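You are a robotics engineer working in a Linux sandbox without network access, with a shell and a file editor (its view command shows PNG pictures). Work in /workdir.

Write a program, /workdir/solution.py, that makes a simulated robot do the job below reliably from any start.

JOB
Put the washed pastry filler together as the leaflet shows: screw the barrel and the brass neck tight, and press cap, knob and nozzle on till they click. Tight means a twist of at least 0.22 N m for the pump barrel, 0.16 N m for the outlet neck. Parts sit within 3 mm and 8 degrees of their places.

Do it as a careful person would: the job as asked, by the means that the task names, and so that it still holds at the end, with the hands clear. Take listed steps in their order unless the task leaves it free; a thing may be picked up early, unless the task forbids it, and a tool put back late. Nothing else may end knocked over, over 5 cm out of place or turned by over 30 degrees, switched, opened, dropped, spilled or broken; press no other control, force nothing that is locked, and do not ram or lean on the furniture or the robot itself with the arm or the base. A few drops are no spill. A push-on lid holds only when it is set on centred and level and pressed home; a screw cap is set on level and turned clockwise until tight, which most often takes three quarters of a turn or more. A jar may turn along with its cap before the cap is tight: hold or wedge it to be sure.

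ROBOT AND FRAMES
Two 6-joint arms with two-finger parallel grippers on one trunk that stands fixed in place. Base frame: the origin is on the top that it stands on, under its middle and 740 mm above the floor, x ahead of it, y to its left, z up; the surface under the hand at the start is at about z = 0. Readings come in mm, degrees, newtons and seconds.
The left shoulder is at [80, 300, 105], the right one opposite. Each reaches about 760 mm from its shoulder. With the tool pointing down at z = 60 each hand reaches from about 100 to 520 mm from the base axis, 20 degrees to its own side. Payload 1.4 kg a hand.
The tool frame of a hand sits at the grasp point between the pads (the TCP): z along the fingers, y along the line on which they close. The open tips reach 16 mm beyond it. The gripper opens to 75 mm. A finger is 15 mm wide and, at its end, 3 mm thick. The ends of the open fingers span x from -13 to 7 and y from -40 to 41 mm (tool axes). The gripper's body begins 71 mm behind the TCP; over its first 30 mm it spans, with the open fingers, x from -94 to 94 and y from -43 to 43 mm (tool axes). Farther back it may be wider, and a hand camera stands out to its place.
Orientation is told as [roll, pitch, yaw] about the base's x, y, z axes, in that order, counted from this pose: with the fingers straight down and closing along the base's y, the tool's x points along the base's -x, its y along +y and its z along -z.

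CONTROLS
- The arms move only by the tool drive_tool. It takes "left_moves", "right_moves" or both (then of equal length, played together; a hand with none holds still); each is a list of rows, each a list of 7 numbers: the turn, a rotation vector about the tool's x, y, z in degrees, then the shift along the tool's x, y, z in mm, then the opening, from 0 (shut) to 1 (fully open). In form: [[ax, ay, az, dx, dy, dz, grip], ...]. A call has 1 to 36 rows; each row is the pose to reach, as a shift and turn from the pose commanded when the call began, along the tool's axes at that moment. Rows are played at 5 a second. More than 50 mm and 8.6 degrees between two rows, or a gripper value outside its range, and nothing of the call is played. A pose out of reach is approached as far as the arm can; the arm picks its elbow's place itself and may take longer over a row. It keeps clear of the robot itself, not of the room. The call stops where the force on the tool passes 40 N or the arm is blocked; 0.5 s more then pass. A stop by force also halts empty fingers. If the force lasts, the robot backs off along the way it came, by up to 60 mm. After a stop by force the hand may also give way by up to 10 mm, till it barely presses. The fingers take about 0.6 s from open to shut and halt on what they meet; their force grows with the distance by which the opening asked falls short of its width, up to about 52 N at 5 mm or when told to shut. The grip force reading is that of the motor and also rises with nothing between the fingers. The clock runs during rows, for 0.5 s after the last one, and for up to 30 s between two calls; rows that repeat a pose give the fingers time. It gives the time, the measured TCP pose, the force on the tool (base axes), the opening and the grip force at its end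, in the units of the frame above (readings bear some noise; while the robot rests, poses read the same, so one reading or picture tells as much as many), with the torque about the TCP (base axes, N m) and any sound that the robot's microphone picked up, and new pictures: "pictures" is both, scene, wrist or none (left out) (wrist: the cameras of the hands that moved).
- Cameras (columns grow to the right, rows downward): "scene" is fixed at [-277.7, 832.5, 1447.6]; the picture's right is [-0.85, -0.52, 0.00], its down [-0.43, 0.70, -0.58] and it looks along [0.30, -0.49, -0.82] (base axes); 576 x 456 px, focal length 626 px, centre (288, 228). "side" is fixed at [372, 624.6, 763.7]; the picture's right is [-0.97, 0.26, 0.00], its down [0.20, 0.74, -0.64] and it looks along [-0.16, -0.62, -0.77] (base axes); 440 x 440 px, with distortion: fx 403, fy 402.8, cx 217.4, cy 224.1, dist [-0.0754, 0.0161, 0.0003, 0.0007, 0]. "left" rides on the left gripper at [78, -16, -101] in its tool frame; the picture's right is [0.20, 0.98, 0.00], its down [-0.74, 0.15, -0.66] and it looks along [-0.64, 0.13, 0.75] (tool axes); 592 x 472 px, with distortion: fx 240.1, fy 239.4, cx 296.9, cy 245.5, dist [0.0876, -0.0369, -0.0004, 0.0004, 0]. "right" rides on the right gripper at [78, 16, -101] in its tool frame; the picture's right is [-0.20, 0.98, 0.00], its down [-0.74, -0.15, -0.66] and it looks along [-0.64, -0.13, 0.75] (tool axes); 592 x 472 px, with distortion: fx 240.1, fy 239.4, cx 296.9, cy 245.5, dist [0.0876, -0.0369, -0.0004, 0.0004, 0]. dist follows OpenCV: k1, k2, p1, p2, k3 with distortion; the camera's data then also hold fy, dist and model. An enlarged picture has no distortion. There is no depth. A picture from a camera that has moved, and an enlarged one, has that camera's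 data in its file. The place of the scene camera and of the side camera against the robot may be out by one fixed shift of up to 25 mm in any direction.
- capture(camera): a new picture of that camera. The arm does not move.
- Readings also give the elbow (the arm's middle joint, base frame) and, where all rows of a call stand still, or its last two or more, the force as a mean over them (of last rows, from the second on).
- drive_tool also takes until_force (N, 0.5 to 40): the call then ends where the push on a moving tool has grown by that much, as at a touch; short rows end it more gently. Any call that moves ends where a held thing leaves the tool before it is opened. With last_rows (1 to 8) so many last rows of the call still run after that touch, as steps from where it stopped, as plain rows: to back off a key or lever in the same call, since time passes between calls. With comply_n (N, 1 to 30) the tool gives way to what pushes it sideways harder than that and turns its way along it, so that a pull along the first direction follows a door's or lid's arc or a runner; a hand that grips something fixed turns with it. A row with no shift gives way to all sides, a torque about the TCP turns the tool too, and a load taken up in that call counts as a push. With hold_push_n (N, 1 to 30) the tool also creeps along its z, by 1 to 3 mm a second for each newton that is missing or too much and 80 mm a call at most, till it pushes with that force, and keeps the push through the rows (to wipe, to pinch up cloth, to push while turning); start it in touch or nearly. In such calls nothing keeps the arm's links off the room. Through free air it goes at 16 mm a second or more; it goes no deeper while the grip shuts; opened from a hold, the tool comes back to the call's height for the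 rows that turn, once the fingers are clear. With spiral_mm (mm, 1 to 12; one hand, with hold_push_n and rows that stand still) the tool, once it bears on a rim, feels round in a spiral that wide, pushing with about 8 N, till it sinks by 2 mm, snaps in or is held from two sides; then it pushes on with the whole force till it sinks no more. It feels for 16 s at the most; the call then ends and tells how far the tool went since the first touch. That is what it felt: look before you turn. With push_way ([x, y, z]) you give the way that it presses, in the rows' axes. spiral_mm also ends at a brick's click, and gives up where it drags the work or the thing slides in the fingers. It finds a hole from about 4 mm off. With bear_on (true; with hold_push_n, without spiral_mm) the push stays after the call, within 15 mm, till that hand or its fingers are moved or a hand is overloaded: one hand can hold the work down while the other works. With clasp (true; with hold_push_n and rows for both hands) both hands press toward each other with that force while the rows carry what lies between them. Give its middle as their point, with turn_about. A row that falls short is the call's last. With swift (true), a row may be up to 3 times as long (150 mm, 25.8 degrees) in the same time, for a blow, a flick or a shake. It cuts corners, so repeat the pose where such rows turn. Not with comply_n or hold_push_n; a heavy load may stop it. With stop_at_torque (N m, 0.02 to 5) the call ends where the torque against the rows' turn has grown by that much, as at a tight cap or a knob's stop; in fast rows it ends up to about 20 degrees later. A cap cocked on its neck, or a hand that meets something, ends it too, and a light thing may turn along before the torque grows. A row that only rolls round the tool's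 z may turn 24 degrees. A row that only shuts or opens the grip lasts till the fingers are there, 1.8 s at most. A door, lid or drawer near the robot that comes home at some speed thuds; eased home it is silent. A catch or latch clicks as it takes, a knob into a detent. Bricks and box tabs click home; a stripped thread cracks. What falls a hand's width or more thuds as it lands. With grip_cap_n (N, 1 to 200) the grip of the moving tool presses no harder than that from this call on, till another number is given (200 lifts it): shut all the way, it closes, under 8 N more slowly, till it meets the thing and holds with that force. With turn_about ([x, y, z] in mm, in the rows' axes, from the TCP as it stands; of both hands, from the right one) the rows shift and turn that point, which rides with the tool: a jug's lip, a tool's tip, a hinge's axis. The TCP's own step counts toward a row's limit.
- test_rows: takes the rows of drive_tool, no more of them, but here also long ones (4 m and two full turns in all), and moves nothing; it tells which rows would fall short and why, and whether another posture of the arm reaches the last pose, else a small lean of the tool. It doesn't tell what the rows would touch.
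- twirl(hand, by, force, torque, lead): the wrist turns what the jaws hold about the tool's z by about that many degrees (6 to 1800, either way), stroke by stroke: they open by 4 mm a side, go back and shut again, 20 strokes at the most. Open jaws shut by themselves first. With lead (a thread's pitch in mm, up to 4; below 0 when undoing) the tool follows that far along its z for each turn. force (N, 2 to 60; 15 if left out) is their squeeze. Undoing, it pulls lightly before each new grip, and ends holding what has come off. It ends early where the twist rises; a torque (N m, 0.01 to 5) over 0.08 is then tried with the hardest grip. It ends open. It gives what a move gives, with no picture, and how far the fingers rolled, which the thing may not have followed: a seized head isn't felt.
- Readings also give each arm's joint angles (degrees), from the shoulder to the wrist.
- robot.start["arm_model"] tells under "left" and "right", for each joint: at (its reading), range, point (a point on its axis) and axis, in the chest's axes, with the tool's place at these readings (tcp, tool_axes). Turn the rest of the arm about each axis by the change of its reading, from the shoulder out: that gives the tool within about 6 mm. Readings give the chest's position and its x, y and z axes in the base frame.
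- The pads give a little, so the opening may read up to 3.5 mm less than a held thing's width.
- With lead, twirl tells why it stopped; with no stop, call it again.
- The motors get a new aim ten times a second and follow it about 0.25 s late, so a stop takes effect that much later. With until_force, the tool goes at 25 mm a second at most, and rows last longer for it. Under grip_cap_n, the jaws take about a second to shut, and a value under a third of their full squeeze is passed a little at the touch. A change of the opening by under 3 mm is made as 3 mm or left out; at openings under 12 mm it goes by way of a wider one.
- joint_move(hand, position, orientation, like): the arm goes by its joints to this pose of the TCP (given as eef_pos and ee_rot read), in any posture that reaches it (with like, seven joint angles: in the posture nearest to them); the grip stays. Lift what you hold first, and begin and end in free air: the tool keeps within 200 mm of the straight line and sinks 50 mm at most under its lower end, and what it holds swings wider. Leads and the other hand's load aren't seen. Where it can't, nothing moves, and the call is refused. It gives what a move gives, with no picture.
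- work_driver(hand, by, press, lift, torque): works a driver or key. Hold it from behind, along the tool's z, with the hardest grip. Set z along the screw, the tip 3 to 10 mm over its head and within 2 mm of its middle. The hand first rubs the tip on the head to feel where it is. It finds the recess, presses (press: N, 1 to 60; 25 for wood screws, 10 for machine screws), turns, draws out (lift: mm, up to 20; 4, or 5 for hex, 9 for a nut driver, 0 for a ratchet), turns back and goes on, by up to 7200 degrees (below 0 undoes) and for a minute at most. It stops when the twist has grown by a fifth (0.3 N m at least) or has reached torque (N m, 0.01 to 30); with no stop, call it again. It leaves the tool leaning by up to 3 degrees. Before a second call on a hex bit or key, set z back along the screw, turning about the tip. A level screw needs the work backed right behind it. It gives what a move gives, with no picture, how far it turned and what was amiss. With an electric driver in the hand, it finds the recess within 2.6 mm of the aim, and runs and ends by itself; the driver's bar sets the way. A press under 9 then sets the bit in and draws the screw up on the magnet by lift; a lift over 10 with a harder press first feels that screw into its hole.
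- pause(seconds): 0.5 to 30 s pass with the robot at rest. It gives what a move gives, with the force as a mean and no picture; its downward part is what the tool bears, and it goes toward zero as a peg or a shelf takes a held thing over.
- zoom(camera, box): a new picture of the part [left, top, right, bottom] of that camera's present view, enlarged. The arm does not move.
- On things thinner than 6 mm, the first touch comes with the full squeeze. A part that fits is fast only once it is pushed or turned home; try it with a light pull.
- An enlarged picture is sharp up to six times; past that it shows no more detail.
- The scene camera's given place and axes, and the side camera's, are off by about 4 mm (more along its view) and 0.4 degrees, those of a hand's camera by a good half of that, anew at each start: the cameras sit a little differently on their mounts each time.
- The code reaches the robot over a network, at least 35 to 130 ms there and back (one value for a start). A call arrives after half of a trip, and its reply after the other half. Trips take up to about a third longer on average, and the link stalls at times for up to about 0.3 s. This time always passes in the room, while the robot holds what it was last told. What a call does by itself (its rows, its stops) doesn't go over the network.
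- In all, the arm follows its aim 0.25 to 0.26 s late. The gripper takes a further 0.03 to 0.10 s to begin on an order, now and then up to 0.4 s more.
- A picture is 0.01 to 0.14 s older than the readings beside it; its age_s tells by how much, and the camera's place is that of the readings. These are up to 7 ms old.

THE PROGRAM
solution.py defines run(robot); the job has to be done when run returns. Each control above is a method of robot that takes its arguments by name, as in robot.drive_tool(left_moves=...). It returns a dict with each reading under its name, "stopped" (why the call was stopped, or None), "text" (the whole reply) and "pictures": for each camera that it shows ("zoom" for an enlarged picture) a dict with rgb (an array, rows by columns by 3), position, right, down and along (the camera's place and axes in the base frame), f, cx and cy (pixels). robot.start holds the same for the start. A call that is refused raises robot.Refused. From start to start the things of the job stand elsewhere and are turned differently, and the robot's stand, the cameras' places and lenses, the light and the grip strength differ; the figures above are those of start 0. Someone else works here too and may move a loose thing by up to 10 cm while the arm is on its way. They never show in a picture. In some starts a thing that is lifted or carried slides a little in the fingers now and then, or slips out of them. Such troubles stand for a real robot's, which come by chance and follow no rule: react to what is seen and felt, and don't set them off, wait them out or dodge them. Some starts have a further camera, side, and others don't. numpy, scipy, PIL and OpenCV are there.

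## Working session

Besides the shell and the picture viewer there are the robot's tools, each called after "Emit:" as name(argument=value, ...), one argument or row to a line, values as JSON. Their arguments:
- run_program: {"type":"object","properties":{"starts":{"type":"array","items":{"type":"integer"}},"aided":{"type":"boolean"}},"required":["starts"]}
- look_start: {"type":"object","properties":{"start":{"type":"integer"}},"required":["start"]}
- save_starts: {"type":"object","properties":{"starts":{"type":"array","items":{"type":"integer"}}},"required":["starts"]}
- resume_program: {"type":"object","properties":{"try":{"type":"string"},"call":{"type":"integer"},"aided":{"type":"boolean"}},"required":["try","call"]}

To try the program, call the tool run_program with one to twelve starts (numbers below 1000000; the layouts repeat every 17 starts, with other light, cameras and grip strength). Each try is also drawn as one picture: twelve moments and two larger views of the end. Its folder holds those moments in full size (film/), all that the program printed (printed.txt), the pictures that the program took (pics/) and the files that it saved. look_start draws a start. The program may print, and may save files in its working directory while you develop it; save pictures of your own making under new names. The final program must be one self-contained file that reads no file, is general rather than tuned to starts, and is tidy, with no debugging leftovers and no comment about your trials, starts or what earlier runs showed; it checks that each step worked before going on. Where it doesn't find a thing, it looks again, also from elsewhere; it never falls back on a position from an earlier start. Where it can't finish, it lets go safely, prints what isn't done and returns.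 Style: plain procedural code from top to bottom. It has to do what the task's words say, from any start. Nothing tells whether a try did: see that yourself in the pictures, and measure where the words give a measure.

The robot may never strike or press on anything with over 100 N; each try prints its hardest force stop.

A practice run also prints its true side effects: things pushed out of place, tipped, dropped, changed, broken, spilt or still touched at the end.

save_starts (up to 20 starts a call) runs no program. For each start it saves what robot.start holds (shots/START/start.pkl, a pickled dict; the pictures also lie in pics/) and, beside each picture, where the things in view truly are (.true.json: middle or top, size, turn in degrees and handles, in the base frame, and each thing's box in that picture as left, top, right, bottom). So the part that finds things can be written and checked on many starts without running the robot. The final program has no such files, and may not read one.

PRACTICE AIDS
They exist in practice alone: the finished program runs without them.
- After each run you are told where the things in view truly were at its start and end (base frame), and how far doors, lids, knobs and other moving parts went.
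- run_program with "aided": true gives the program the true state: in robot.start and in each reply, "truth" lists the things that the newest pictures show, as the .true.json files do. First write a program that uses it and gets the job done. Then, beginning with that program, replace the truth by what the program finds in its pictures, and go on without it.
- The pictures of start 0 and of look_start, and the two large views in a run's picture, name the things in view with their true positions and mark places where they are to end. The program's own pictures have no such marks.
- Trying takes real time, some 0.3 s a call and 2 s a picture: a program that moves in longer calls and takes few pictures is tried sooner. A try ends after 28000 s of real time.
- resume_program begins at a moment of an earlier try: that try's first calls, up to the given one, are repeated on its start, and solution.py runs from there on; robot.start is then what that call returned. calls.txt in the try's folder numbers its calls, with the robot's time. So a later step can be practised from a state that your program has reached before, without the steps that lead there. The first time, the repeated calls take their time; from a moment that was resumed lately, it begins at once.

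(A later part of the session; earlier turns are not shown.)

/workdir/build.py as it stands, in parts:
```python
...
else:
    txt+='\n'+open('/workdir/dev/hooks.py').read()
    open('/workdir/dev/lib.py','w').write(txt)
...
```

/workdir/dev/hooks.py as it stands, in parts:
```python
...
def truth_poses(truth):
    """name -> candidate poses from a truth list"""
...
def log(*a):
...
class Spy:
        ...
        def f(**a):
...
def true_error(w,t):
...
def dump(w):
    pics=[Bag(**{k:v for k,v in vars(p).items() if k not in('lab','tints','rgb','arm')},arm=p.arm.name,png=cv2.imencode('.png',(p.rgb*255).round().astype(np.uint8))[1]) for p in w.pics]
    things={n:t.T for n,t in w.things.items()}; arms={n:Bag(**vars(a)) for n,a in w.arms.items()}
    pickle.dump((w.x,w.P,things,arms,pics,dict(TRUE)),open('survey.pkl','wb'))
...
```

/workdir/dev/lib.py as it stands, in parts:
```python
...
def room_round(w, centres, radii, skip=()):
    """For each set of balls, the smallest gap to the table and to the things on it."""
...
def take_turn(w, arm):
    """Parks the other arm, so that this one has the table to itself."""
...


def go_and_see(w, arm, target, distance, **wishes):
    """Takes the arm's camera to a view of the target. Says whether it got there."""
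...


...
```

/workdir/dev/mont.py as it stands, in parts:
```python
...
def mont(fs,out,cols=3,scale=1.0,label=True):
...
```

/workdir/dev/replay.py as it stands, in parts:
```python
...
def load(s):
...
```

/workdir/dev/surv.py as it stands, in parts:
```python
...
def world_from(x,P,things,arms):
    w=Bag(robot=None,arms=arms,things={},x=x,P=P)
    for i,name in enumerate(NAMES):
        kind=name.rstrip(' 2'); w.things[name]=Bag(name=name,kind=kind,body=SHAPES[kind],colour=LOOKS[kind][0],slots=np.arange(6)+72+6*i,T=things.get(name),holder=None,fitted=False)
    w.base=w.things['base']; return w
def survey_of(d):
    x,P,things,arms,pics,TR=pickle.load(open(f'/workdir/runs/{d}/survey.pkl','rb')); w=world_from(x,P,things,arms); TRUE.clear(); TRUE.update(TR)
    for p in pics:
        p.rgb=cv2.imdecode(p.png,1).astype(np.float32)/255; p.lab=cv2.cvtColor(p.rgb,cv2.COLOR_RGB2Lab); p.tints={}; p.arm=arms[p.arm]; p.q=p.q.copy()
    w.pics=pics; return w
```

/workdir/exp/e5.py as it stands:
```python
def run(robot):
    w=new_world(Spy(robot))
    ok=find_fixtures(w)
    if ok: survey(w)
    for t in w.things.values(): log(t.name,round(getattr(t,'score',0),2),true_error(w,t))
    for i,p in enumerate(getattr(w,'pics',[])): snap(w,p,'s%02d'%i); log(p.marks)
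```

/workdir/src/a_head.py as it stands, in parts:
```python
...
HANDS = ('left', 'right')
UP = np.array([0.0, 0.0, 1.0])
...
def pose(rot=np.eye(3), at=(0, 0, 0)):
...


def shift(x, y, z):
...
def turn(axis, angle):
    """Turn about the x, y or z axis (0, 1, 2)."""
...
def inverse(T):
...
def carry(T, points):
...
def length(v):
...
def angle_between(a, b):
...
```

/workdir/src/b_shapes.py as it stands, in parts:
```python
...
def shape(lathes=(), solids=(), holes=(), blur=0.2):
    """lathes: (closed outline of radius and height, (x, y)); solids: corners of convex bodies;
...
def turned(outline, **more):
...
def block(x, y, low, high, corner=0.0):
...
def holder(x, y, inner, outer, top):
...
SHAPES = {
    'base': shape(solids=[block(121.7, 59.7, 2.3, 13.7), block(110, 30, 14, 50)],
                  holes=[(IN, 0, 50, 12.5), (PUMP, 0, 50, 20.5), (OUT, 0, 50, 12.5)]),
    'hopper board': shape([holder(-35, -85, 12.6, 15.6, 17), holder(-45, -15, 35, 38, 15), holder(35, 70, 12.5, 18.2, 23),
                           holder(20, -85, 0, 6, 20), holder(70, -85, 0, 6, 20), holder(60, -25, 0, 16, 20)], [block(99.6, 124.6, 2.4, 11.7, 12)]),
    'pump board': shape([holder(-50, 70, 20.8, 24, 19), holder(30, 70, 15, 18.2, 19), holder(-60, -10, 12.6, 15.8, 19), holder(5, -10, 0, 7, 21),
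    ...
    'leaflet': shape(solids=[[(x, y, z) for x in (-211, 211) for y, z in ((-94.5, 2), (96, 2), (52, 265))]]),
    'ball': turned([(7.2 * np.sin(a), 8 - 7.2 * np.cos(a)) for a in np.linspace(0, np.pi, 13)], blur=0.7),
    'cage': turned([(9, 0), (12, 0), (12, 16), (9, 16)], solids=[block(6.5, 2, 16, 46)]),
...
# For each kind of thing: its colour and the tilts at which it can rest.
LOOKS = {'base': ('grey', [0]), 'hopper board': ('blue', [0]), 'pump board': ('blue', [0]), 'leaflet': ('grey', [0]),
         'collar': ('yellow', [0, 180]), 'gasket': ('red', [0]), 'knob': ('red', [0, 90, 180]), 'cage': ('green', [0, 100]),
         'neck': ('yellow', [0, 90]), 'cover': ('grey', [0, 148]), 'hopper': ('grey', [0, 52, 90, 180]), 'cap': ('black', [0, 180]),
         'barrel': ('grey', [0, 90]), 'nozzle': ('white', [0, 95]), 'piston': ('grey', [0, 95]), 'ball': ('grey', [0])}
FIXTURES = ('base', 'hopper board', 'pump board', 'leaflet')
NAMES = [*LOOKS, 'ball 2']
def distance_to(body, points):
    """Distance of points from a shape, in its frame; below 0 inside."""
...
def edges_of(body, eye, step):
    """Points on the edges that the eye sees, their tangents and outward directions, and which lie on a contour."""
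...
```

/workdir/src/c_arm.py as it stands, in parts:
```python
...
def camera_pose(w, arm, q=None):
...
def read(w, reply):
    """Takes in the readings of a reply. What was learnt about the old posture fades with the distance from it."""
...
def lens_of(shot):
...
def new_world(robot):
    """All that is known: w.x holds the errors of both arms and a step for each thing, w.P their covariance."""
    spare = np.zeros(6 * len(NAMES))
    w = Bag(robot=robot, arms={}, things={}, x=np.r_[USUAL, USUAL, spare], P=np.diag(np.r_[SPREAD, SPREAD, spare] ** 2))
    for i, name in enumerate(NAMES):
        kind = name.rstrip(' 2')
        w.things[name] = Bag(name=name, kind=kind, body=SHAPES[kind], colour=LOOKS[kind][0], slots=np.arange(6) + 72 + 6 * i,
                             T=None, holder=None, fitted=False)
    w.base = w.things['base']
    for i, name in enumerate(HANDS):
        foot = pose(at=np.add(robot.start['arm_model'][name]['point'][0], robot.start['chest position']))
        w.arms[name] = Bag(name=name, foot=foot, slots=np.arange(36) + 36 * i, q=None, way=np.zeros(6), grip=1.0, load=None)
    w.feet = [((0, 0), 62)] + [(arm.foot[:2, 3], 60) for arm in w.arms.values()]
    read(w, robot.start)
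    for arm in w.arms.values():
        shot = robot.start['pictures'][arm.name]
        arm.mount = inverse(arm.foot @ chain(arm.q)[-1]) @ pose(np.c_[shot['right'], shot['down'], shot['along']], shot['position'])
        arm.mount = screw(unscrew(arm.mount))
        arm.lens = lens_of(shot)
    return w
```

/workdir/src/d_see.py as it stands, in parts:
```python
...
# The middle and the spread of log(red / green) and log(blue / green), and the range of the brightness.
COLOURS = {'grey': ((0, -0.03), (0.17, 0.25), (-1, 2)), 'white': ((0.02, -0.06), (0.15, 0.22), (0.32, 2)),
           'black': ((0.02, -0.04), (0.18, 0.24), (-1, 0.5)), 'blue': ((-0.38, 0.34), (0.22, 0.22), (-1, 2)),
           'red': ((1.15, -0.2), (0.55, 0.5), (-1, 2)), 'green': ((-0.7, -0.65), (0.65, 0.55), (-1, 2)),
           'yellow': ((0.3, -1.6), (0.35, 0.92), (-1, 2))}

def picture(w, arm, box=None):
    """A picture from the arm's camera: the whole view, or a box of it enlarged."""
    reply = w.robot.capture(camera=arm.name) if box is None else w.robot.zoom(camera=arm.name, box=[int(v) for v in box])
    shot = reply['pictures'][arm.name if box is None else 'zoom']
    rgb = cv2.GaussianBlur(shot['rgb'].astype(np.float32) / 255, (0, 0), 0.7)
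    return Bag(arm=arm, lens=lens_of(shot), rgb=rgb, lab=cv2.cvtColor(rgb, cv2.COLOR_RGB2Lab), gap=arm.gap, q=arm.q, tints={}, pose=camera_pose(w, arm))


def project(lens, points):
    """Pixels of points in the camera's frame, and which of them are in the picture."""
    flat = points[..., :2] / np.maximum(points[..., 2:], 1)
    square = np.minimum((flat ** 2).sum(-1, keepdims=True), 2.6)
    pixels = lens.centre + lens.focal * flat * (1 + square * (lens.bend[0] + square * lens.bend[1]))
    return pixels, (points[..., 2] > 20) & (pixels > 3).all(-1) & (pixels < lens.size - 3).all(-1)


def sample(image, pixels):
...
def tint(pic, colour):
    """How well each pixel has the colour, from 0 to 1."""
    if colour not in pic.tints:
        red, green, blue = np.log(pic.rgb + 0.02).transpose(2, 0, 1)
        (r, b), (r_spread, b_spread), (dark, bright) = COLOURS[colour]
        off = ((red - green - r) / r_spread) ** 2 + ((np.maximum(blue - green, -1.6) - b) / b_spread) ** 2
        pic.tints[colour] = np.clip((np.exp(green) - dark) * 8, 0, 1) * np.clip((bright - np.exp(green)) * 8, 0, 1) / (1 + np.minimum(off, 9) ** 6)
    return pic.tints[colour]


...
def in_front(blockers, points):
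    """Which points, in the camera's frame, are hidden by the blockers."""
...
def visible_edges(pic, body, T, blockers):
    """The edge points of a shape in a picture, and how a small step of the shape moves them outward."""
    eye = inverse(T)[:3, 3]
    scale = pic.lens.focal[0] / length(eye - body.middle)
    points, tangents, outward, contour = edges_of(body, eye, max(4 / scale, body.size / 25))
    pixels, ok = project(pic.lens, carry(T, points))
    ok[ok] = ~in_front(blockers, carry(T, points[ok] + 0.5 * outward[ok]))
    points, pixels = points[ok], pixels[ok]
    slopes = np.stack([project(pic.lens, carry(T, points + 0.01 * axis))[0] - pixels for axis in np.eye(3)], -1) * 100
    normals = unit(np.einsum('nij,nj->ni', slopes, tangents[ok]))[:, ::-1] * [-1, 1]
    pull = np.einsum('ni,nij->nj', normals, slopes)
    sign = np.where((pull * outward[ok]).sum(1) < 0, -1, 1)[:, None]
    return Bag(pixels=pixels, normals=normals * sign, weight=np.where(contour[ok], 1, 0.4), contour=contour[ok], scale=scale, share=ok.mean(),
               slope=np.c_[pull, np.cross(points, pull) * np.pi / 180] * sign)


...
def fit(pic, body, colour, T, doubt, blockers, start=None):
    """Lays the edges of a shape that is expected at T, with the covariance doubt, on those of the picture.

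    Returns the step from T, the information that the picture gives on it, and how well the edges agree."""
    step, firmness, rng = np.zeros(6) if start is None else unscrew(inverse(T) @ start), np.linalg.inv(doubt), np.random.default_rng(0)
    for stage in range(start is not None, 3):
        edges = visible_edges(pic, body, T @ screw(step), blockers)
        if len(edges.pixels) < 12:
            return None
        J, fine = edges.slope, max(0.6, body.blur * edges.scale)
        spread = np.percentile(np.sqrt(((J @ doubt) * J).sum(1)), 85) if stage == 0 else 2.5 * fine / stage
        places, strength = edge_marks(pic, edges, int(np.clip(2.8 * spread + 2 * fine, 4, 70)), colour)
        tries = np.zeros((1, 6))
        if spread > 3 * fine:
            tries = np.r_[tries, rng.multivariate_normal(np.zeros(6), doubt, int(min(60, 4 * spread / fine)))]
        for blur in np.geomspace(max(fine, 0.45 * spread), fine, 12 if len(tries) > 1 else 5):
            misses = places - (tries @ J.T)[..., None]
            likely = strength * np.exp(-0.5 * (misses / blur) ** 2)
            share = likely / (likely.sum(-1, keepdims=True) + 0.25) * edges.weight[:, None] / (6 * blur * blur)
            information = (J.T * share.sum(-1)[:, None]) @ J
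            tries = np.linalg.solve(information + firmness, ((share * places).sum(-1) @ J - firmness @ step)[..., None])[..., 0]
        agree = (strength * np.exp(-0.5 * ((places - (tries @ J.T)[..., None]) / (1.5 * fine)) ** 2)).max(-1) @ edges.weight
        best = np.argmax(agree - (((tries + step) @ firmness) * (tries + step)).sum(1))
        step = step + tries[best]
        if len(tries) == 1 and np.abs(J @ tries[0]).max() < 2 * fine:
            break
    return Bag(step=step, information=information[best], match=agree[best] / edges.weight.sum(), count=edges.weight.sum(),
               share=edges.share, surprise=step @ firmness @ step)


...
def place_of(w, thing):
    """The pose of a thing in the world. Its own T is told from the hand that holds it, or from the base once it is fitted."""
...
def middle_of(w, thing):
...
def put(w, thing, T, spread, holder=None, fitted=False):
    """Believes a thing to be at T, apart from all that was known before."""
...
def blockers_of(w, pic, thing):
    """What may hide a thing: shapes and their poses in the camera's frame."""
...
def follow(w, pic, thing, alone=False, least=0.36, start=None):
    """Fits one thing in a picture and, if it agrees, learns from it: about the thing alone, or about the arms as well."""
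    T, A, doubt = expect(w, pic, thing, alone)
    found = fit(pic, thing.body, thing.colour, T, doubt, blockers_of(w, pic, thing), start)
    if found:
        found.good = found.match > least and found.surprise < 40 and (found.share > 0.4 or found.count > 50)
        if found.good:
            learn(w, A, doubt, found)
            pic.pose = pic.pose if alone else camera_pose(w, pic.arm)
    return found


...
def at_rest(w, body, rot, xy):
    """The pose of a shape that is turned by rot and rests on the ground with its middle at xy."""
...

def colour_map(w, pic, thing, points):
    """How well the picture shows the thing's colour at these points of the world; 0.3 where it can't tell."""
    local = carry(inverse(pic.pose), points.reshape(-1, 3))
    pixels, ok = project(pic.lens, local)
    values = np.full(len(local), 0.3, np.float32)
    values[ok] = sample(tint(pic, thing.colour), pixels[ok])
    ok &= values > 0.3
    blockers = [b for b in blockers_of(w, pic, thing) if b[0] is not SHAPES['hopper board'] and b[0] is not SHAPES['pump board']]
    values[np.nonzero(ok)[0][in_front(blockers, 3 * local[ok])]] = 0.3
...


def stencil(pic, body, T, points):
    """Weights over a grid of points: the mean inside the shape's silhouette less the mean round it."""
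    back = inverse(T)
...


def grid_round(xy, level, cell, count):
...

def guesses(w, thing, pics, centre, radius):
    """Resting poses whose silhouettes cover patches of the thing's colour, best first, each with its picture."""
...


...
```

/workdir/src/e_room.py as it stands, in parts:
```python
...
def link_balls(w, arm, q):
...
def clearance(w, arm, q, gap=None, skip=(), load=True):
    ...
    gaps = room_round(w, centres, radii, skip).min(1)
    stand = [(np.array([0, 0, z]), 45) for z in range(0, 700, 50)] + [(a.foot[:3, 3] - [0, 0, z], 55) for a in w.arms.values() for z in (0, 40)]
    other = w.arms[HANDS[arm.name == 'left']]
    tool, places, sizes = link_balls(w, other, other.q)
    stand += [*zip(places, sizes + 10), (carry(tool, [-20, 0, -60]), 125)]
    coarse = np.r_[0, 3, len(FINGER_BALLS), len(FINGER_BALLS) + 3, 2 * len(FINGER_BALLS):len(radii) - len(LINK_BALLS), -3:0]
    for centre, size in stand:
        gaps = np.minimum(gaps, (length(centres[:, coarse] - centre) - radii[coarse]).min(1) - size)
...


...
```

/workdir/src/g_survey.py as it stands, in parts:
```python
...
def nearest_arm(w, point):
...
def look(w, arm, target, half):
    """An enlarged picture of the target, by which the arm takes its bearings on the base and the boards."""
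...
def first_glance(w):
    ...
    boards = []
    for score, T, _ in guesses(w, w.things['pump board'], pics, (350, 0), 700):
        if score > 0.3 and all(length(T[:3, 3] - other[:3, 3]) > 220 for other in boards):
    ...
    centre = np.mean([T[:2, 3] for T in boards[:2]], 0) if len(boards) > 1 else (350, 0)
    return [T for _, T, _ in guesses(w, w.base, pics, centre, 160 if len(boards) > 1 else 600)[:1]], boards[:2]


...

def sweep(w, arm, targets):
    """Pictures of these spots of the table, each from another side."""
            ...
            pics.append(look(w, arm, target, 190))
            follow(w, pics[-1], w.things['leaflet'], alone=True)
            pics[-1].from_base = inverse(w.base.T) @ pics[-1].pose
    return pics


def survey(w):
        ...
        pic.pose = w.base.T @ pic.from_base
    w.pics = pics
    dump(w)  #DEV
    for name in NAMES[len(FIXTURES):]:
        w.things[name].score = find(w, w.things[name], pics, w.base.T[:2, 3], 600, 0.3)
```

View /tmp/a.png

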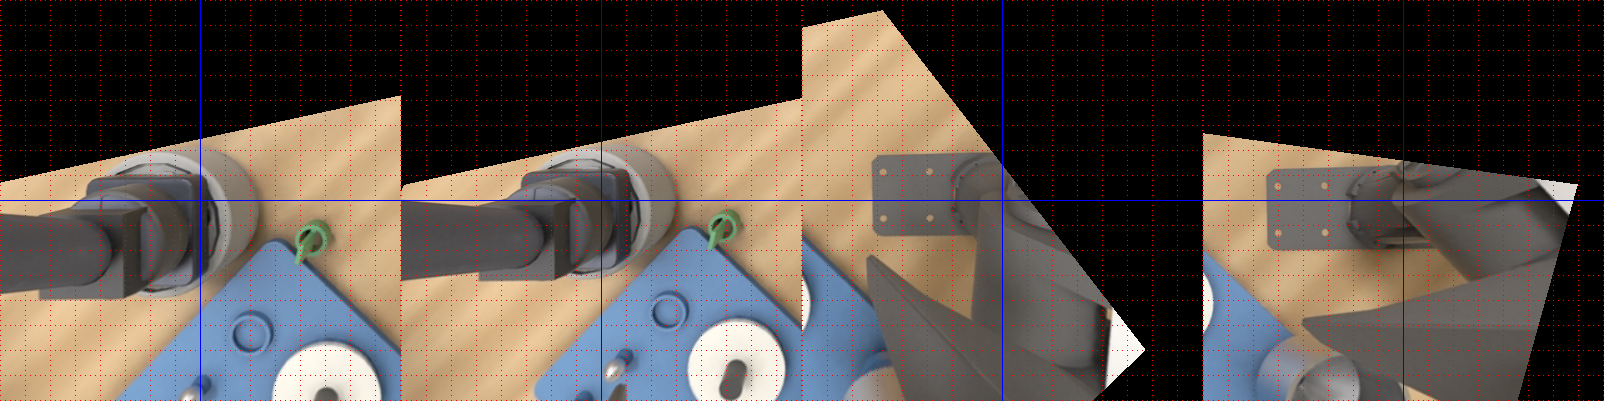

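```bash
cd /workdir; python3 - <<'E'
p='src/b_shapes.py'; s=open(p).read()
s=s.replace("""    'ball': turned(""","""    'stand': shape([([(0, 0), (56, 0), (56, 50), (42, 50), (42, 500), (0, 500)], (0, 0)), holder(60, 300, 0, 46, 85), holder(60, -300, 0, 46, 85)],
                   [np.add(block(40, 107, 0, 12), (60, y, 0)) for y in (-300, 300)]),
    'ball': turned(""")
s=s.replace("'leaflet': ('grey', [0]),","'leaflet': ('grey', [0]), 'stand': ('grey', [0]),").replace("FIXTURES = ('base', 'hopper board', 'pump board', 'leaflet')","FIXTURES = ('base', 'hopper board', 'pump board', 'leaflet', 'stand')")
open(p,'w').write(s)
p='src/c_arm.py'; s=open(p).read()
s=s.replace("    w.feet = [((0, 0), 62)] + [(arm.foot[:2, 3], 60) for arm in w.arms.values()]\n","")
s=s.replace("    w.base = w.things['base']\n","    w.base, w.things['stand'].T = w.things['base'], np.eye(4)\n")
open(p,'w').write(s)
p='src/e_room.py'; s=open(p).read()
a=s.index("    stand = [("); b=s.index("    coarse =")
s=s[:a]+'''    other = w.arms[HANDS[arm.name == 'left']]
    tool, places, sizes = link_balls(w, other, other.q)
'''+s[b:]
s=s.replace("for centre, size in stand:","for centre, size in (*zip(places, sizes + 10), (carry(tool, [-20, 0, -60]), 125)):")
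open(p,'w').write(s)

p='src/d_see.py'; s=open(p).read()
s=s.replace("    return Bag(arm=arm, lens=lens_of(shot)","    keep_state(w, arm, shot)  #DEV\n    return Bag(arm=arm, lens=lens_of(shot)")
s=s.replace("    points, tangents, outward, contour = edges_of(body, eye, max(4 / scale, body.size / 25))","    step = max(4 / scale, min(body.size / 25, 5))\n    points, tangents, outward, contour = edges_of(body, eye, step)")
s=s.replace("scale=scale, share=ok.mean(),","scale=scale,\n               share=min(1, ok.sum() / min(len(ok), 500 / step)),")
s=s.replace("count=edges.weight.sum(),\n               share=edges.share,","share=edges.share,\n              ")
s=s.replace("(found.share > 0.4 or found.count > 50)","found.share > 0.35")
a=s.index("def colour_map"); b=s.index("def stencil")
s=s[:a]+'''def colour_map(w, pic, thing, points, unknown=0.3):
    """How well the picture shows the thing's colour at these points of the world."""
    local = carry(inverse(pic.pose), points.reshape(-1, 3))
    pixels, ok = project(pic.lens, local)
    values = np.full(len(local), unknown, np.float32)
    values[ok] = sample(tint(pic, thing.colour), pixels[ok])
    ok &= values > 0.3
    blockers = [b for b in blockers_of(w, pic, thing) if b[0] is not SHAPES['hopper board'] and b[0] is not SHAPES['pump board']]
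    values[np.nonzero(ok)[0][in_front(blockers, local[ok] * (1 + 30 / length(local[ok])[:, None]))]] = unknown
    return values.reshape(points.shape[:-1])


'''+s[b:]
a=s.index("def guesses")
s=s[:a]+'''def best_views(w, pics, point, count):
    """The pictures that show a point largest, with nothing known in front of it."""
    pics = sorted(pics, key=lambda pic: length(pic.pose[:3, 3] - point) ** 2 / pic.lens.focal[0] / max(pic.pose[2, 3] - point[2], 1))
    local = [carry(inverse(pic.pose), [point]) for pic in pics]
    return list(islice((pic for pic, at in zip(pics, local) if project(pic.lens, at)[1][0] and not in_front(blockers_of(w, pic, None)[:5], at)[0]), count))


def seeds(w, thing, pics, centre, radius):
    """Patches of the thing's colour and about its size on which the pictures agree, clearest first."""
    body, out = thing.body, []
    cell = max(3.5, body.size / 12)
    blur = min(body.high[0], 0.4 * body.size) * 0.6 / cell
    for level in (20, 85) if thing.kind in ('barrel', 'hopper') else (20,):
        points = grid_round(centre, level, cell, int(radius / cell))
        maps = np.array([colour_map(w, pic, thing, points, np.nan) for pic in pics])
        values = np.nansum(maps, 0) / (np.isfinite(maps).sum(0) + 0.3)
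        blob = cv2.GaussianBlur(values, (0, 0), blur) - cv2.GaussianBlur(values, (0, 0), 3 * blur)
        peaks = (blob > 0.08) & (blob == cv2.dilate(blob, np.ones((int(5 * blur) | 1,) * 2)))
        out += zip(blob[peaks], points[peaks])
    return [at for _, at in sorted(out, key=lambda seed: -seed[0])[:12]]


def guesses(w, thing, pics, centre, radius):
    """Resting poses whose silhouettes cover patches of the thing's colour, best first."""
    body, cell, out = thing.body, thing.body.size / 9, []
    for at in seeds(w, thing, pics, centre, radius):
        window = grid_round(at, at[2], cell, 22)
        views = [(pic, colour_map(w, pic, thing, window)) for pic in best_views(w, pics, at, 3)]
        for tilt in LOOKS[thing.kind][1] if views else ():
            for yaw in range(0, 360, 15 if body.size > 55 else 30) if tilt % 180 or body.solids else [0]:
                rot = turn(2, yaw) @ turn(1, tilt)
                T = at_rest(w, body, rot, at)
                scores = sum(cv2.matchTemplate(values, stencil(pic, body, T, window[8:-8, 8:-8]), cv2.TM_CCORR) for pic, values in views)
                best = np.unravel_index(scores.argmax(), scores.shape)
                out.append((scores[best] / (len(views) + 0.2), at_rest(w, body, rot, at[:2] + (np.array(best) - 8) * cell)))
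    return sorted(out, key=lambda guess: -guess[0])


def agreement(w, thing, pics):
    """Fits the thing in the pictures. Says how well edges and colour agree there, from 0 to about 1."""
    body, marks = thing.body, []
    for pic in pics:
        found = follow(w, pic, thing, alone=True, least=0.25)
        if found and found.share > 0.35:
            at = middle_of(w, thing)
            window = grid_round(at, at[2], body.size / 9, 14)
            cover = (colour_map(w, pic, thing, window) * stencil(pic, body, place_of(w, thing), window)).sum()
            marks.append((found.share, (found.match + cover) / 2 * (1 if found.surprise < 40 else 0.5)))
    return sum(share * mark for share, mark in marks) / (sum(share for share, _ in marks) + 0.15)


def best_of(w, thing, poses, pics, spread, least):
    """Fits the thing from each of the poses and believes the best. Returns how well it was seen, or 0 and forgets it."""
    best = (least, None)
    for T in poses:
        views = pics if thing.name in FIXTURES else best_views(w, pics, carry(T, thing.body.middle), 4)
        put(w, thing, T, spread)
        agreement(w, thing, views)
        put(w, thing, thing.T, np.divide(spread, 3))
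        best = max(best, (agreement(w, thing, views), thing.T), key=lambda pair: pair[0])
    put(w, thing, best[1], np.divide(spread, 2.5))
    return 0 if best[1] is None else best[0]


def find(w, thing, pics, centre, radius, least=0.35):
    """Looks for a thing within a square of the table."""
    put(w, thing, None, [0] * 6)
    body, poses = thing.body, []
    for score, T in guesses(w, thing, pics, centre, radius):
        alike = [other for other in poses if length(carry(T, body.middle) - carry(other, body.middle)) < body.size / 2]
        same = [other for other in alike if angle_between(T[:3, :3].T, other[:3, :3].T).max() < 20]
        if score > 0.15 and len(poses) < 10 and len(alike) < 5 and not same:
            poses.append(T)
    return best_of(w, thing, poses, pics, [10, 10, 8, 3, 3, 6] if thing.name in FIXTURES else [4, 4, 5, 11, 11, 25], least)


'''
open(p,'w').write(s)
p='src/g_survey.py'; s=open(p).read()
s=s.replace("for score, T, _ in guesses","for score, T in guesses").replace("[T for _, T, _ in guesses","[T for _, T in guesses")
s=s.replace("            follow(w, pics[-1], w.things['leaflet'], alone=True)\n","")
s=s.replace("""    w.pics = pics
    dump(w)  #DEV
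""","""    w.pics = pics = [pic for pic in pics if pic.marks]
    dump(w)  #DEV
    leaflet, guess = w.things['leaflet'], w.things['leaflet'].T
    if not best_of(w, leaflet, [guess @ shift(x, 0, 0) for x in (0, -45, 45, -90, 90)], pics, [18, 12, 0.1, 0.05, 0.05, 2], 0.3):
        put(w, leaflet, guess, [0] * 6)
""")
open(p,'w').write(s)
p='dev/hooks.py'; s=open(p).read()
s+='''def keep_state(w,arm,shot):
    if not isinstance(w.robot,Spy): return
    os.makedirs('st',exist_ok=True)
    things={n:dict(T=t.T,holder=t.holder and t.holder.name,fitted=t.fitted) for n,t in w.things.items()}
    arms={n:Bag(**dict(vars(a),load=a.load and a.load.name)) for n,a in w.arms.items()}
    pickle.dump((w.x,w.P,things,arms,arm.name,dict(shot,rgb=cv2.imencode('.png',shot['rgb'])[1]),dict(TRUE)),open('st/%03d.pkl'%DEV.n,'wb'))
'''
open(p,'w').write(s)
p='dev/surv.py'; s=open(p).read()
s=s.replace("    w.base=w.things['base']; return w","    w.base=w.things['base']; w.things['stand'].T=np.eye(4)\n    n=72+6*len(NAMES); w.x=np.r_[x,np.zeros(n-len(x))]; w.P=np.pad(P,(0,n-len(P))); return w")
s+='''def state(d,n):
    x,P,things,arms,an,shot,TR=pickle.load(open(f'/workdir/runs/{d}/st/%03d.pkl'%n,'rb')); w=world_from(x,P,{k:v['T'] for k,v in things.items()},arms); TRUE.clear(); TRUE.update(TR)
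    for k,v in things.items(): w.things[k].holder=arms.get(v['holder']); w.things[k].fitted=v['fitted']
    for a in arms.values(): a.load=w.things.get(a.load)
    shot=dict(shot,rgb=cv2.imdecode(shot['rgb'],1)); w.robot=Bag(capture=lambda camera:{'pictures':{camera:shot}})
    return w,picture(w,arms[an])
'''
open(p,'w').write(s)
E
python3 build.py exp/e5.py; cat > /tmp/t14.py <<'E'
import sys; sys.path.insert(0,'/workdir/dev')
from surv import *
for d in sys.argv[1:]:
    w=survey_of(d); pics=[p for p in w.pics if p.marks]; t0=time.time()
    leaflet=w.things['leaflet']; guess=w.base.T@shift(0,255,0)
    print(d,'leaflet',best_of(w, leaflet, [guess @ shift(x, 0, 0) for x in (0, -45, 45, -90, 90)], pics, [18, 12, 0.1, 0.05, 0.05, 2], 0.3),true_error(w,leaflet),'%.0fs'%(time.time()-t0))
    for n in NAMES[5:]:
        t=w.things[n]; t0=time.time(); sc=find(w,t,pics,w.base.T[:2,3],600,.25); print('  ',n,'%.2f'%sc,true_error(w,t),'%.1fs'%(time.time()-t0))
E
export OMP_NUM_THREADS=1 OPENBLAS_NUM_THREADS=1; (python3 /tmp/t14.py 013_start9 > /tmp/o1 2>&1 &  python3 /tmp/t14.py 013_start14 > /tmp/o2 2>&1; wait); paste /tmp/o1 /tmp/o2
```

```text
1060 lines
013_start9 leaflet 0.3997154370131673 [-0.6  0.9  0.5] tilt 0/0 1s	013_start14 leaflet 0.4479275782969736 [0.4 0.  0.5] tilt 0/0 0s
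   collar 0.48 [-2.2  0.7 -7.2] tilt 167/26 0.5s	   collar 0.53 [1.2 1.5 0.5] tilt 2/0 0.4s
   gasket 0.81 [-1.   0.1 -1.6] tilt 2/0 0.3s	   gasket 0.79 [-0.5  0.5 -2. ] tilt 0/0 0.3s
   knob 0.78 [-0.1  1.1 -1.5] tilt 2/0 0.5s	   knob 0.74 [ 1.6 -0.9  0.7] tilt 88/90 0.5s
   cage 0.67 [-0.3  0.1  0.1] tilt 1/0 1.1s	   cage 0.69 [-0.2  0.3  0.2] tilt 0/0 0.9s
   neck 0.56 [ 0.1  1.  -1.6] tilt 89/90 1.1s	   neck 0.60 [ 0.8 -0.2 -0.6] tilt 89/90 0.6s
   cover 0.76 [-0.7 -0.2  0.3] tilt 1/0 1.8s	   cover 0.81 [-0.   0.2  0.3] tilt 0/0 1.3s
   hopper 0.48 [-0.6  0.3 -0.3] tilt 0/0 2.3s	   hopper 0.54 [ 1.6  1.1 -1.1] tilt 0/0 2.0s
   cap 0.55 [ 0.3  0.8 -0.6] tilt 1/0 0.8s	   cap 0.57 [1.3 0.4 1.2] tilt 0/0 0.5s
   barrel 0.51 [-0.3  0.5 -0.7] tilt 90/90 1.4s	   barrel 0.00 None 1.3s
   nozzle 0.87 [ 0.6 -0.4  1.1] tilt 101/101 1.4s	   nozzle 0.81 [0.8 0.5 0.5] tilt 101/101 1.0s
   piston 0.48 [-0.2  2.4 -2. ] tilt 96/95 1.1s	   piston 0.52 [ 0.6  1.  -0.4] tilt 1/0 1.2s
   ball 0.32 [   3.3 -165.1  -18.4] tilt 0/0 0.5s	   ball 0.71 [-0.1  0.5 -0. ] tilt 1/0 0.4s
   ball 2 0.26 [ 543.2 -161.   -17.7] tilt 1/0 0.5s	   ball 2 0.00 None 0.3s
```

```bash
cd /workdir; cat > /tmp/t15.py <<'E'
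import sys; sys.path.insert(0,'/workdir/dev')
from surv import *
for d,n in (('013_start9','ball'),('013_start14','barrel')):
    w=survey_of(d); pics=[p for p in w.pics if p.marks]
    leaflet=w.things['leaflet']; guess=w.base.T@shift(0,255,0)
    best_of(w, leaflet, [guess @ shift(x, 0, 0) for x in (0, -45, 45, -90, 90)], pics, [18, 12, 0.1, 0.05, 0.05, 2], 0.3)
    for k in NAMES[5:NAMES.index(n)]: find(w,w.things[k],pics,w.base.T[:2,3],600,.25)
    t=w.things[n]; print(TRUE[n]['centre'],np.array(seeds(w,t,pics,w.base.T[:2,3],600)).round().tolist())
    for sc,T in guesses(w,t,pics,w.base.T[:2,3],600)[:8]:
        c=carry(T,t.body.middle); vs=best_views(w,pics,c,4); put(w,t,T,[4,4,5,11,11,25]); print('%.2f'%sc,c,T[:3,2],[(round(f.match,2),round(f.share,2),round(f.surprise)) for p in vs if (f:=follow(w,p,t,True,.25))],middle_of(w,t)); t.T=None
E
python3 /tmp/t15.py | sed 's/np.float64//g'
```

```text
[255.0, 160.0, 27.0] [[278.0, -223.0, 20.0], [411.0, 295.0, 20.0], [264.0, -206.0, 20.0], [467.0, 270.0, 20.0], [516.0, -111.0, 20.0], [243.0, -230.0, 20.0], [246.0, -342.0, 20.0], [449.0, 267.0, 20.0], [488.0, 295.0, 20.0], [117.0, -381.0, 20.0], [106.0, 200.0, 20.0], [120.0, -325.0, 20.0]]
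0.39 [ 110.14 -383.7     7.2 ] [0. 0. 1.] [((0.31), (0.86), 1)] [ 107.64 -382.63    8.97]
0.23 [104.44 206.9    7.2 ] [0. 0. 1.] [((0.47), (0.71), 0)] [102.78 207.36   8.37]
0.10 [ 247.34 -228.4    19.2 ] [0. 0. 1.] [((0.76), (0.54), 0)] [ 248.   -226.32   19.58]
0.09 [ 246.04 -338.8    19.2 ] [0. 0. 1.] [] [ 246.04 -338.8    19.2 ]
0.09 [ 113.64 -322.1     7.2 ] [0. 0. 1.] [((0.09), 1, 0)] [ 113.64 -322.1     7.2 ]
0.09 [412.94 300.6   19.2 ] [0. 0. 1.] [((0.17), (0.54), 1), ((0.24), (0.54), 1), ((0.27), (0.69), 1)] [414.54 300.69  22.69]
0.09 [489.94 301.4    7.2 ] [0. 0. 1.] [] [489.94 301.4    7.2 ]
0.08 [ 261.14 -209.5    19.2 ] [0. 0. 1.] [] [ 261.14 -209.5    19.2 ]
[578.0, -142.0, 31.0] [[390.0, -104.0, 20.0], [198.0, 201.0, 85.0], [572.0, -272.0, 20.0], [632.0, -296.0, 20.0], [149.0, -328.0, 85.0], [117.0, 320.0, 85.0], [180.0, 362.0, 20.0], [576.0, -153.0, 20.0], [22.0, 215.0, 85.0], [-6.0, 68.0, 85.0], [156.0, 296.0, 20.0], [425.0, 92.0, 85.0]]
0.52 [ 36.45 229.04  20.  ] [0. 1. 0.] [((0.51), (0.77), 4), ((0.03), (0.65), 0), ((0.01), (0.47), 0)] [ 42.26 232.43  22.99]
0.52 [ 36.45 229.04  20.  ] [-0. -1.  0.] [((0.51), (0.77), 4), ((0.03), (0.63), 0), ((0.01), (0.47), 0)] [ 42.42 232.58  22.57]
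0.48 [ 41.12 215.03  37.5 ] [0. 0. 1.] [((0.26), (0.9), 0), ((0.03), (0.53), 1), ((0.2), (0.3), 0)] [ 40.32 214.26  35.98]
0.45 [ 45.79 229.04  20.  ] [-0.5   0.87  0.  ] [((0.16), (0.8), 3), ((0.11), (0.8), 3), ((0.09), (0.66), 0)] [ 45.79 229.04  20.  ]
0.45 [ 45.79 229.04  20.  ] [ 0.5  -0.87  0.  ] [((0.16), (0.8), 3), ((0.05), (0.75), 3), ((0.15), (0.71), 0)] [ 45.79 229.04  20.  ]
0.44 [ 50.47 224.37  20.  ] [0.5  0.87 0.  ] [((0.09), (0.91), 1), ((0.1), (0.76), 1), ((0.23), (0.38), 1)] [ 50.47 224.37  20.  ]
0.44 [ 50.47 224.37  20.  ] [-0.5  -0.87  0.  ] [((0.09), (0.9), 0), ((0.1), (0.72), 1), ((0.23), (0.38), 1)] [ 50.47 224.37  20.  ]
0.44 [ 41.12 215.03  20.  ] [1. 0. 0.] [((0.2), 1, 0), ((0.13), (0.51), 1), ((0.18), (0.57), 1)] [ 41.12 215.03  20.  ]
```

```bash
cd /workdir; cat > /tmp/t16.py <<'E'
import sys; sys.path.insert(0,'/workdir/dev')
from surv import *
ims=[]
for d,n in (('013_start9','ball'),('013_start14','barrel')):
    w=survey_of(d); B=w.base.T@inverse(truth_poses([TRUE['base']])['base'][0]); c=carry(B,TRUE[n]['centre']); h=14 if n=='ball' else 50
    for p in best_views(w,w.pics,c,4):
        g=grid_round(c,c[2],h/100,100); px,ok=project(p.lens,carry(inverse(p.pose),g.reshape(-1,3))); im=(sample(p.rgb,px)*ok[:,None]).reshape(201,201,3)
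        l=np.log(im[80:120,80:120]+.02); print(n,np.median(l[...,0]-l[...,1]).round(2),np.median(l[...,2]-l[...,1]).round(2))
        ims+=[(im*255).astype(np.uint8),(255*np.dstack([(sample(tint(p,k),px)*ok).reshape(201,201) for k in('red','grey','blue')])).astype(np.uint8)]
mont(ims,'/tmp/a.png',8,.9)
E
python3 /tmp/t16.py
```

```text
ball 0.03 -0.11
ball 0.04 -0.12
ball 0.06 -0.17
ball 0.06 -0.17
barrel 0.15 -0.12
barrel 0.06 -0.09
barrel 0.12 -0.06
barrel 0.14 -0.13
```

View /tmp/a.png

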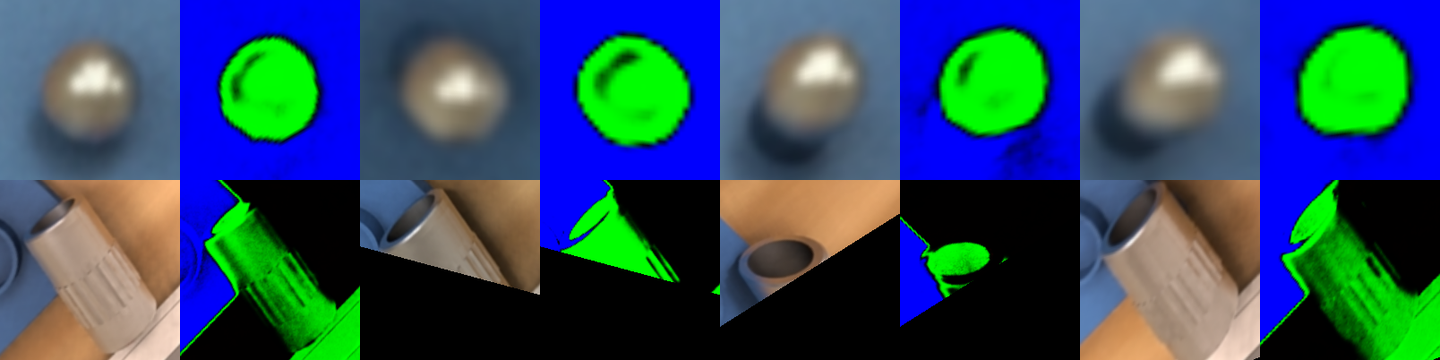

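```bash
cd /workdir; python3 - <<'E'
p='src/d_see.py'; s=open(p).read()
a=s.index("    rgb = cv2.GaussianBlur"); b=s.index("def project")
s=s[:a]+'''    keep_state(w, arm, shot)  #DEV
    rgb = cv2.GaussianBlur(shot['rgb'].astype(np.float32) / 255, (0, 0), 0.7)
    levels = np.log(rgb + 0.02)
    chroma = levels[..., ::2] - levels[..., 1:2]
    off_blue = chroma[::4, ::4].reshape(-1, 2) - BOARD_BLUE
    board = length(off_blue) < 0.25
    if board.mean() > 0.03:
        arm.cast = np.median(off_blue[board], 0).astype(np.float32)
    return Bag(arm=arm, q=arm.q, gap=arm.gap, lens=lens_of(shot), pose=camera_pose(w, arm), lab=cv2.cvtColor(rgb, cv2.COLOR_RGB2Lab),
               rgb=rgb,  #DEV
               chroma=(chroma - arm.cast).astype(np.float16), tints={})


'''+s[b:]
a=s.index("        red, green, blue = np.log"); b=s.index("    return pic.tints")
s=s[:a]+'''        middle, spread, (dark, bright) = map(np.float32, COLOURS[colour])
        off = np.minimum(length((np.maximum(pic.chroma, -1.6) - middle) / spread), 3)
        light = pic.lab[..., 0]
        pic.tints[colour] = np.clip((light - dark) / 12, 0, 1) * np.clip((bright - light) / 12, 0, 1) / (1 + off ** 12)
'''+s[b:]
a=s.index("COLOURS = "); b=s.index("def picture")
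s=s[:a]+'''COLOURS = {'grey': ((0, -0.02), (0.18, 0.27), (-20, 200)), 'white': ((0.02, -0.06), (0.15, 0.22), (33, 200)),
           'black': ((0.02, -0.04), (0.18, 0.24), (-20, 54)), 'blue': ((-0.38, 0.34), (0.22, 0.22), (-20, 200)),
           'red': ((1.15, -0.2), (0.55, 0.5), (-20, 200)), 'green': ((-0.7, -0.65), (0.65, 0.55), (-20, 200)),
           'yellow': ((0.3, -1.6), (0.35, 0.95), (-20, 200))}
BOARD_BLUE = (-0.34, 0.31)


'''+s[b:]
s=s.replace('''    blockers = [b for b in blockers_of(w, pic, thing) if b[0] is not SHAPES['hopper board'] and b[0] is not SHAPES['pump board']]
    values[np.nonzero(ok)[0][in_front(blockers, local[ok] * (1 + 30 / length(local[ok])[:, None]))]] = unknown
''','''    grounds = [SHAPES[name] for name in FIXTURES[thing.colour in ('grey', 'white'):3]]
    blockers = [(body, T) for body, T in blockers_of(w, pic, thing) if not any(body is ground for ground in grounds)]
    values[np.nonzero(ok)[0][in_front(blockers, 3 * local[ok])]] = unknown
''')
s=s.replace('''        out += zip(blob[peaks], points[peaks])
''','''        free = [distance_to(t.body, carry(inverse(place_of(w, t)), points[peaks])) > 3 for t in w.things.values()
                if t.T is not None and t.name not in FIXTURES[:3]]
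        out += list(zip(blob[peaks] * np.all(free, 0), points[peaks]))
''').replace("key=lambda seed: -seed[0])[:12]]","key=lambda seed: -seed[0])[:12] if _]").replace("[at for _, at in sorted(out","[at for score, at in sorted(out").replace("[:12] if _]","[:12] if score]")
open(p,'w').write(s)
p='src/c_arm.py'; s=open(p).read()
s=s.replace("grip=1.0, load=None)","grip=1.0, load=None, cast=0)")
open(p,'w').write(s)
p='src/b_shapes.py'; s=open(p).read()
s=s.replace("'collar': ('yellow', [0, 180])","'collar': ('yellow', [0, 25, 155, 180])").replace("'cap': ('black', [0, 180])","'cap': ('black', [0, 18, 180])")
open(p,'w').write(s)
p='src/g_survey.py'; s=open(p).read()
a=s.index("def sweep"); b=s.index("    dump(w)")
s=s[:a]+'''def sweep(w, spots, times, most):
    """Pictures that show each of the spots so many times, taken by the nearer arm."""
    pics = []
    spots = spots[room_round(w, spots[:, None] + 8 * UP, np.zeros(1))[:, 0] > 0]
    need = np.full(len(spots), float(times))
    near = np.exp(-(length(spots[:, None] - spots) / 130) ** 2)
    mine = {name: np.array([nearest_arm(w, spot).name == name for spot in spots]) for name in HANDS}
    for arm in w.arms.values():
        for _ in range(most):
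            wish = near @ (need * mine[arm.name]) ** 2
            if wish.max() < 2.5:
                break
            take_turn(w, arm)
            target = spots[wish.argmax()]
            if go_and_see(w, arm, target, 320, floor=150, avoid=[pic.pose[:3, 3] - target for pic in pics[-2:]]):
                pic = look(w, arm, target, 190)
                local = carry(inverse(pic.pose), spots)
                need -= project(pic.lens, local)[1] & ~in_front(blockers_of(w, pic, None), local) & (length(local) < 550)
                pic.from_base = inverse(w.base.T) @ pic.pose
                pics += [pic] * bool(pic.marks)
            need = np.maximum(need - 0.4 * near[wish.argmax()], 0)
    for pic in pics:
        pic.pose = w.base.T @ pic.from_base
    return pics


def survey(w):
    """Finds the loose parts round the base and the boards."""
    spots = np.stack(np.meshgrid(np.arange(-450, 451, 50), np.arange(-200, 201, 50), 20), -1).reshape(-1, 3)
    w.pics = pics = sweep(w, carry(w.base.T, spots), 3, 8)
'''+s[b:]
open(p,'w').write(s)
p='dev/hooks.py'; s=open(p).read()
s=s.replace("if k not in('lab','tints','rgb','arm')","if k not in('lab','tints','rgb','arm','chroma')").replace("arm=p.arm.name,png=","arm=p.arm.name,cast=np.median((np.log(p.rgb+.02)[...,::2]-np.log(p.rgb+.02)[...,1:2]-p.chroma)[::20,::20].reshape(-1,2),0),png=")
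open(p,'w').write(s)
p='dev/surv.py'; s=open(p).read()
s=s.replace("p.tints={};","p.tints={}; l=np.log(p.rgb+.02); p.chroma=(l[...,::2]-l[...,1:2]-getattr(p,'cast',0)).astype(np.float16);")
open(p,'w').write(s)
E
python3 build.py exp/e5.py; export OMP_NUM_THREADS=1 OPENBLAS_NUM_THREADS=1; (python3 /tmp/t14.py 013_start9 > /tmp/o1 2>&1 &  python3 /tmp/t14.py 013_start14 > /tmp/o2 2>&1; wait); paste /tmp/o1 /tmp/o2
```

```text
1082 lines
013_start9 leaflet 0.39964068934959135 [-0.6  0.9  0.5] tilt 0/0 1s	013_start14 leaflet 0.45847436881107995 [0.4 0.  0.5] tilt 0/0 0s
   collar 0.74 [ 0.   0.8 -0.6] tilt 26/26 1.1s	   collar 0.57 [1.1 1.5 1.6] tilt 2/0 0.9s
   gasket 0.81 [-1.   0.1 -1.6] tilt 2/0 0.4s	   gasket 0.79 [-0.5  0.5 -2. ] tilt 1/0 0.3s
   knob 0.78 [-0.1  1.1 -1.5] tilt 2/0 0.4s	   knob 0.74 [ 1.6 -0.9  0.7] tilt 88/90 0.5s
   cage 0.67 [-0.3  0.1  0.2] tilt 1/0 1.1s	   cage 0.70 [-0.2  0.3  0.2] tilt 0/0 0.9s
   neck 0.56 [ 0.3  1.3 -1.7] tilt 90/90 0.5s	   neck 0.61 [ 0.8 -0.2 -0.6] tilt 89/90 0.5s
   cover 0.76 [-0.7 -0.2  0.3] tilt 1/0 1.6s	   cover 0.80 [-0.   0.2  0.3] tilt 0/0 1.2s
   hopper 0.49 [-0.6  0.3 -0.3] tilt 0/0 2.7s	   hopper 0.54 [ 1.7  1.1 -1.1] tilt 0/0 2.0s
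   cap 0.59 [ 0.4  0.7 -0.3] tilt 1/0 1.0s	   cap 0.58 [1.1 0.3 1.6] tilt 1/0 0.8s
   barrel 0.52 [-0.3  0.5 -0.7] tilt 90/90 1.5s	   barrel 0.38 [ 0.8  1.2 -1. ] tilt 88/91 1.0s
   nozzle 0.87 [ 0.6 -0.4  1.1] tilt 101/101 1.3s	   nozzle 0.82 [0.8 0.5 0.5] tilt 101/101 0.9s
   piston 0.49 [-0.2  2.4 -2. ] tilt 96/95 0.9s	   piston 0.54 [ 0.6  1.  -0.4] tilt 1/0 1.0s
   ball 0.32 [   3.3 -165.1  -18.4] tilt 0/0 0.4s	   ball 0.61 [ 1.6  0.6 -2. ] tilt 1/0 0.3s
   ball 2 0.26 [ 543.2 -161.   -17.7] tilt 1/0 0.4s	   ball 2 0.00 None 0.3s
```

```bash
cd /workdir; cat > /tmp/t15.py <<'E'
import sys; sys.path.insert(0,'/workdir/dev')
from surv import *
w=survey_of('013_start9'); pics=[p for p in w.pics if p.marks]
leaflet=w.things['leaflet']; guess=w.base.T@shift(0,255,0)
best_of(w, leaflet, [guess @ shift(x, 0, 0) for x in (0, -45, 45, -90, 90)], pics, [18, 12, 0.1, 0.05, 0.05, 2], 0.3)
for k in NAMES[5:NAMES.index('ball')]: find(w,w.things[k],pics,w.base.T[:2,3],600,.25)
t=w.things['ball']; points=grid_round(w.base.T[:2,3],20,3.5,171)
maps = np.array([colour_map(w, pic, t, points, np.nan) for pic in pics]); values = np.nansum(maps, 0) / (np.isfinite(maps).sum(0) + 0.3)
blob=cv2.GaussianBlur(values,(0,0),.5)-cv2.GaussianBlur(values,(0,0),1.5)
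mont([(values*255).astype(np.uint8),np.clip(blob*600,0,255).astype(np.uint8)],'/tmp/a.png',2,2)
E
python3 /tmp/t15.py
```

```text
(no output)
```

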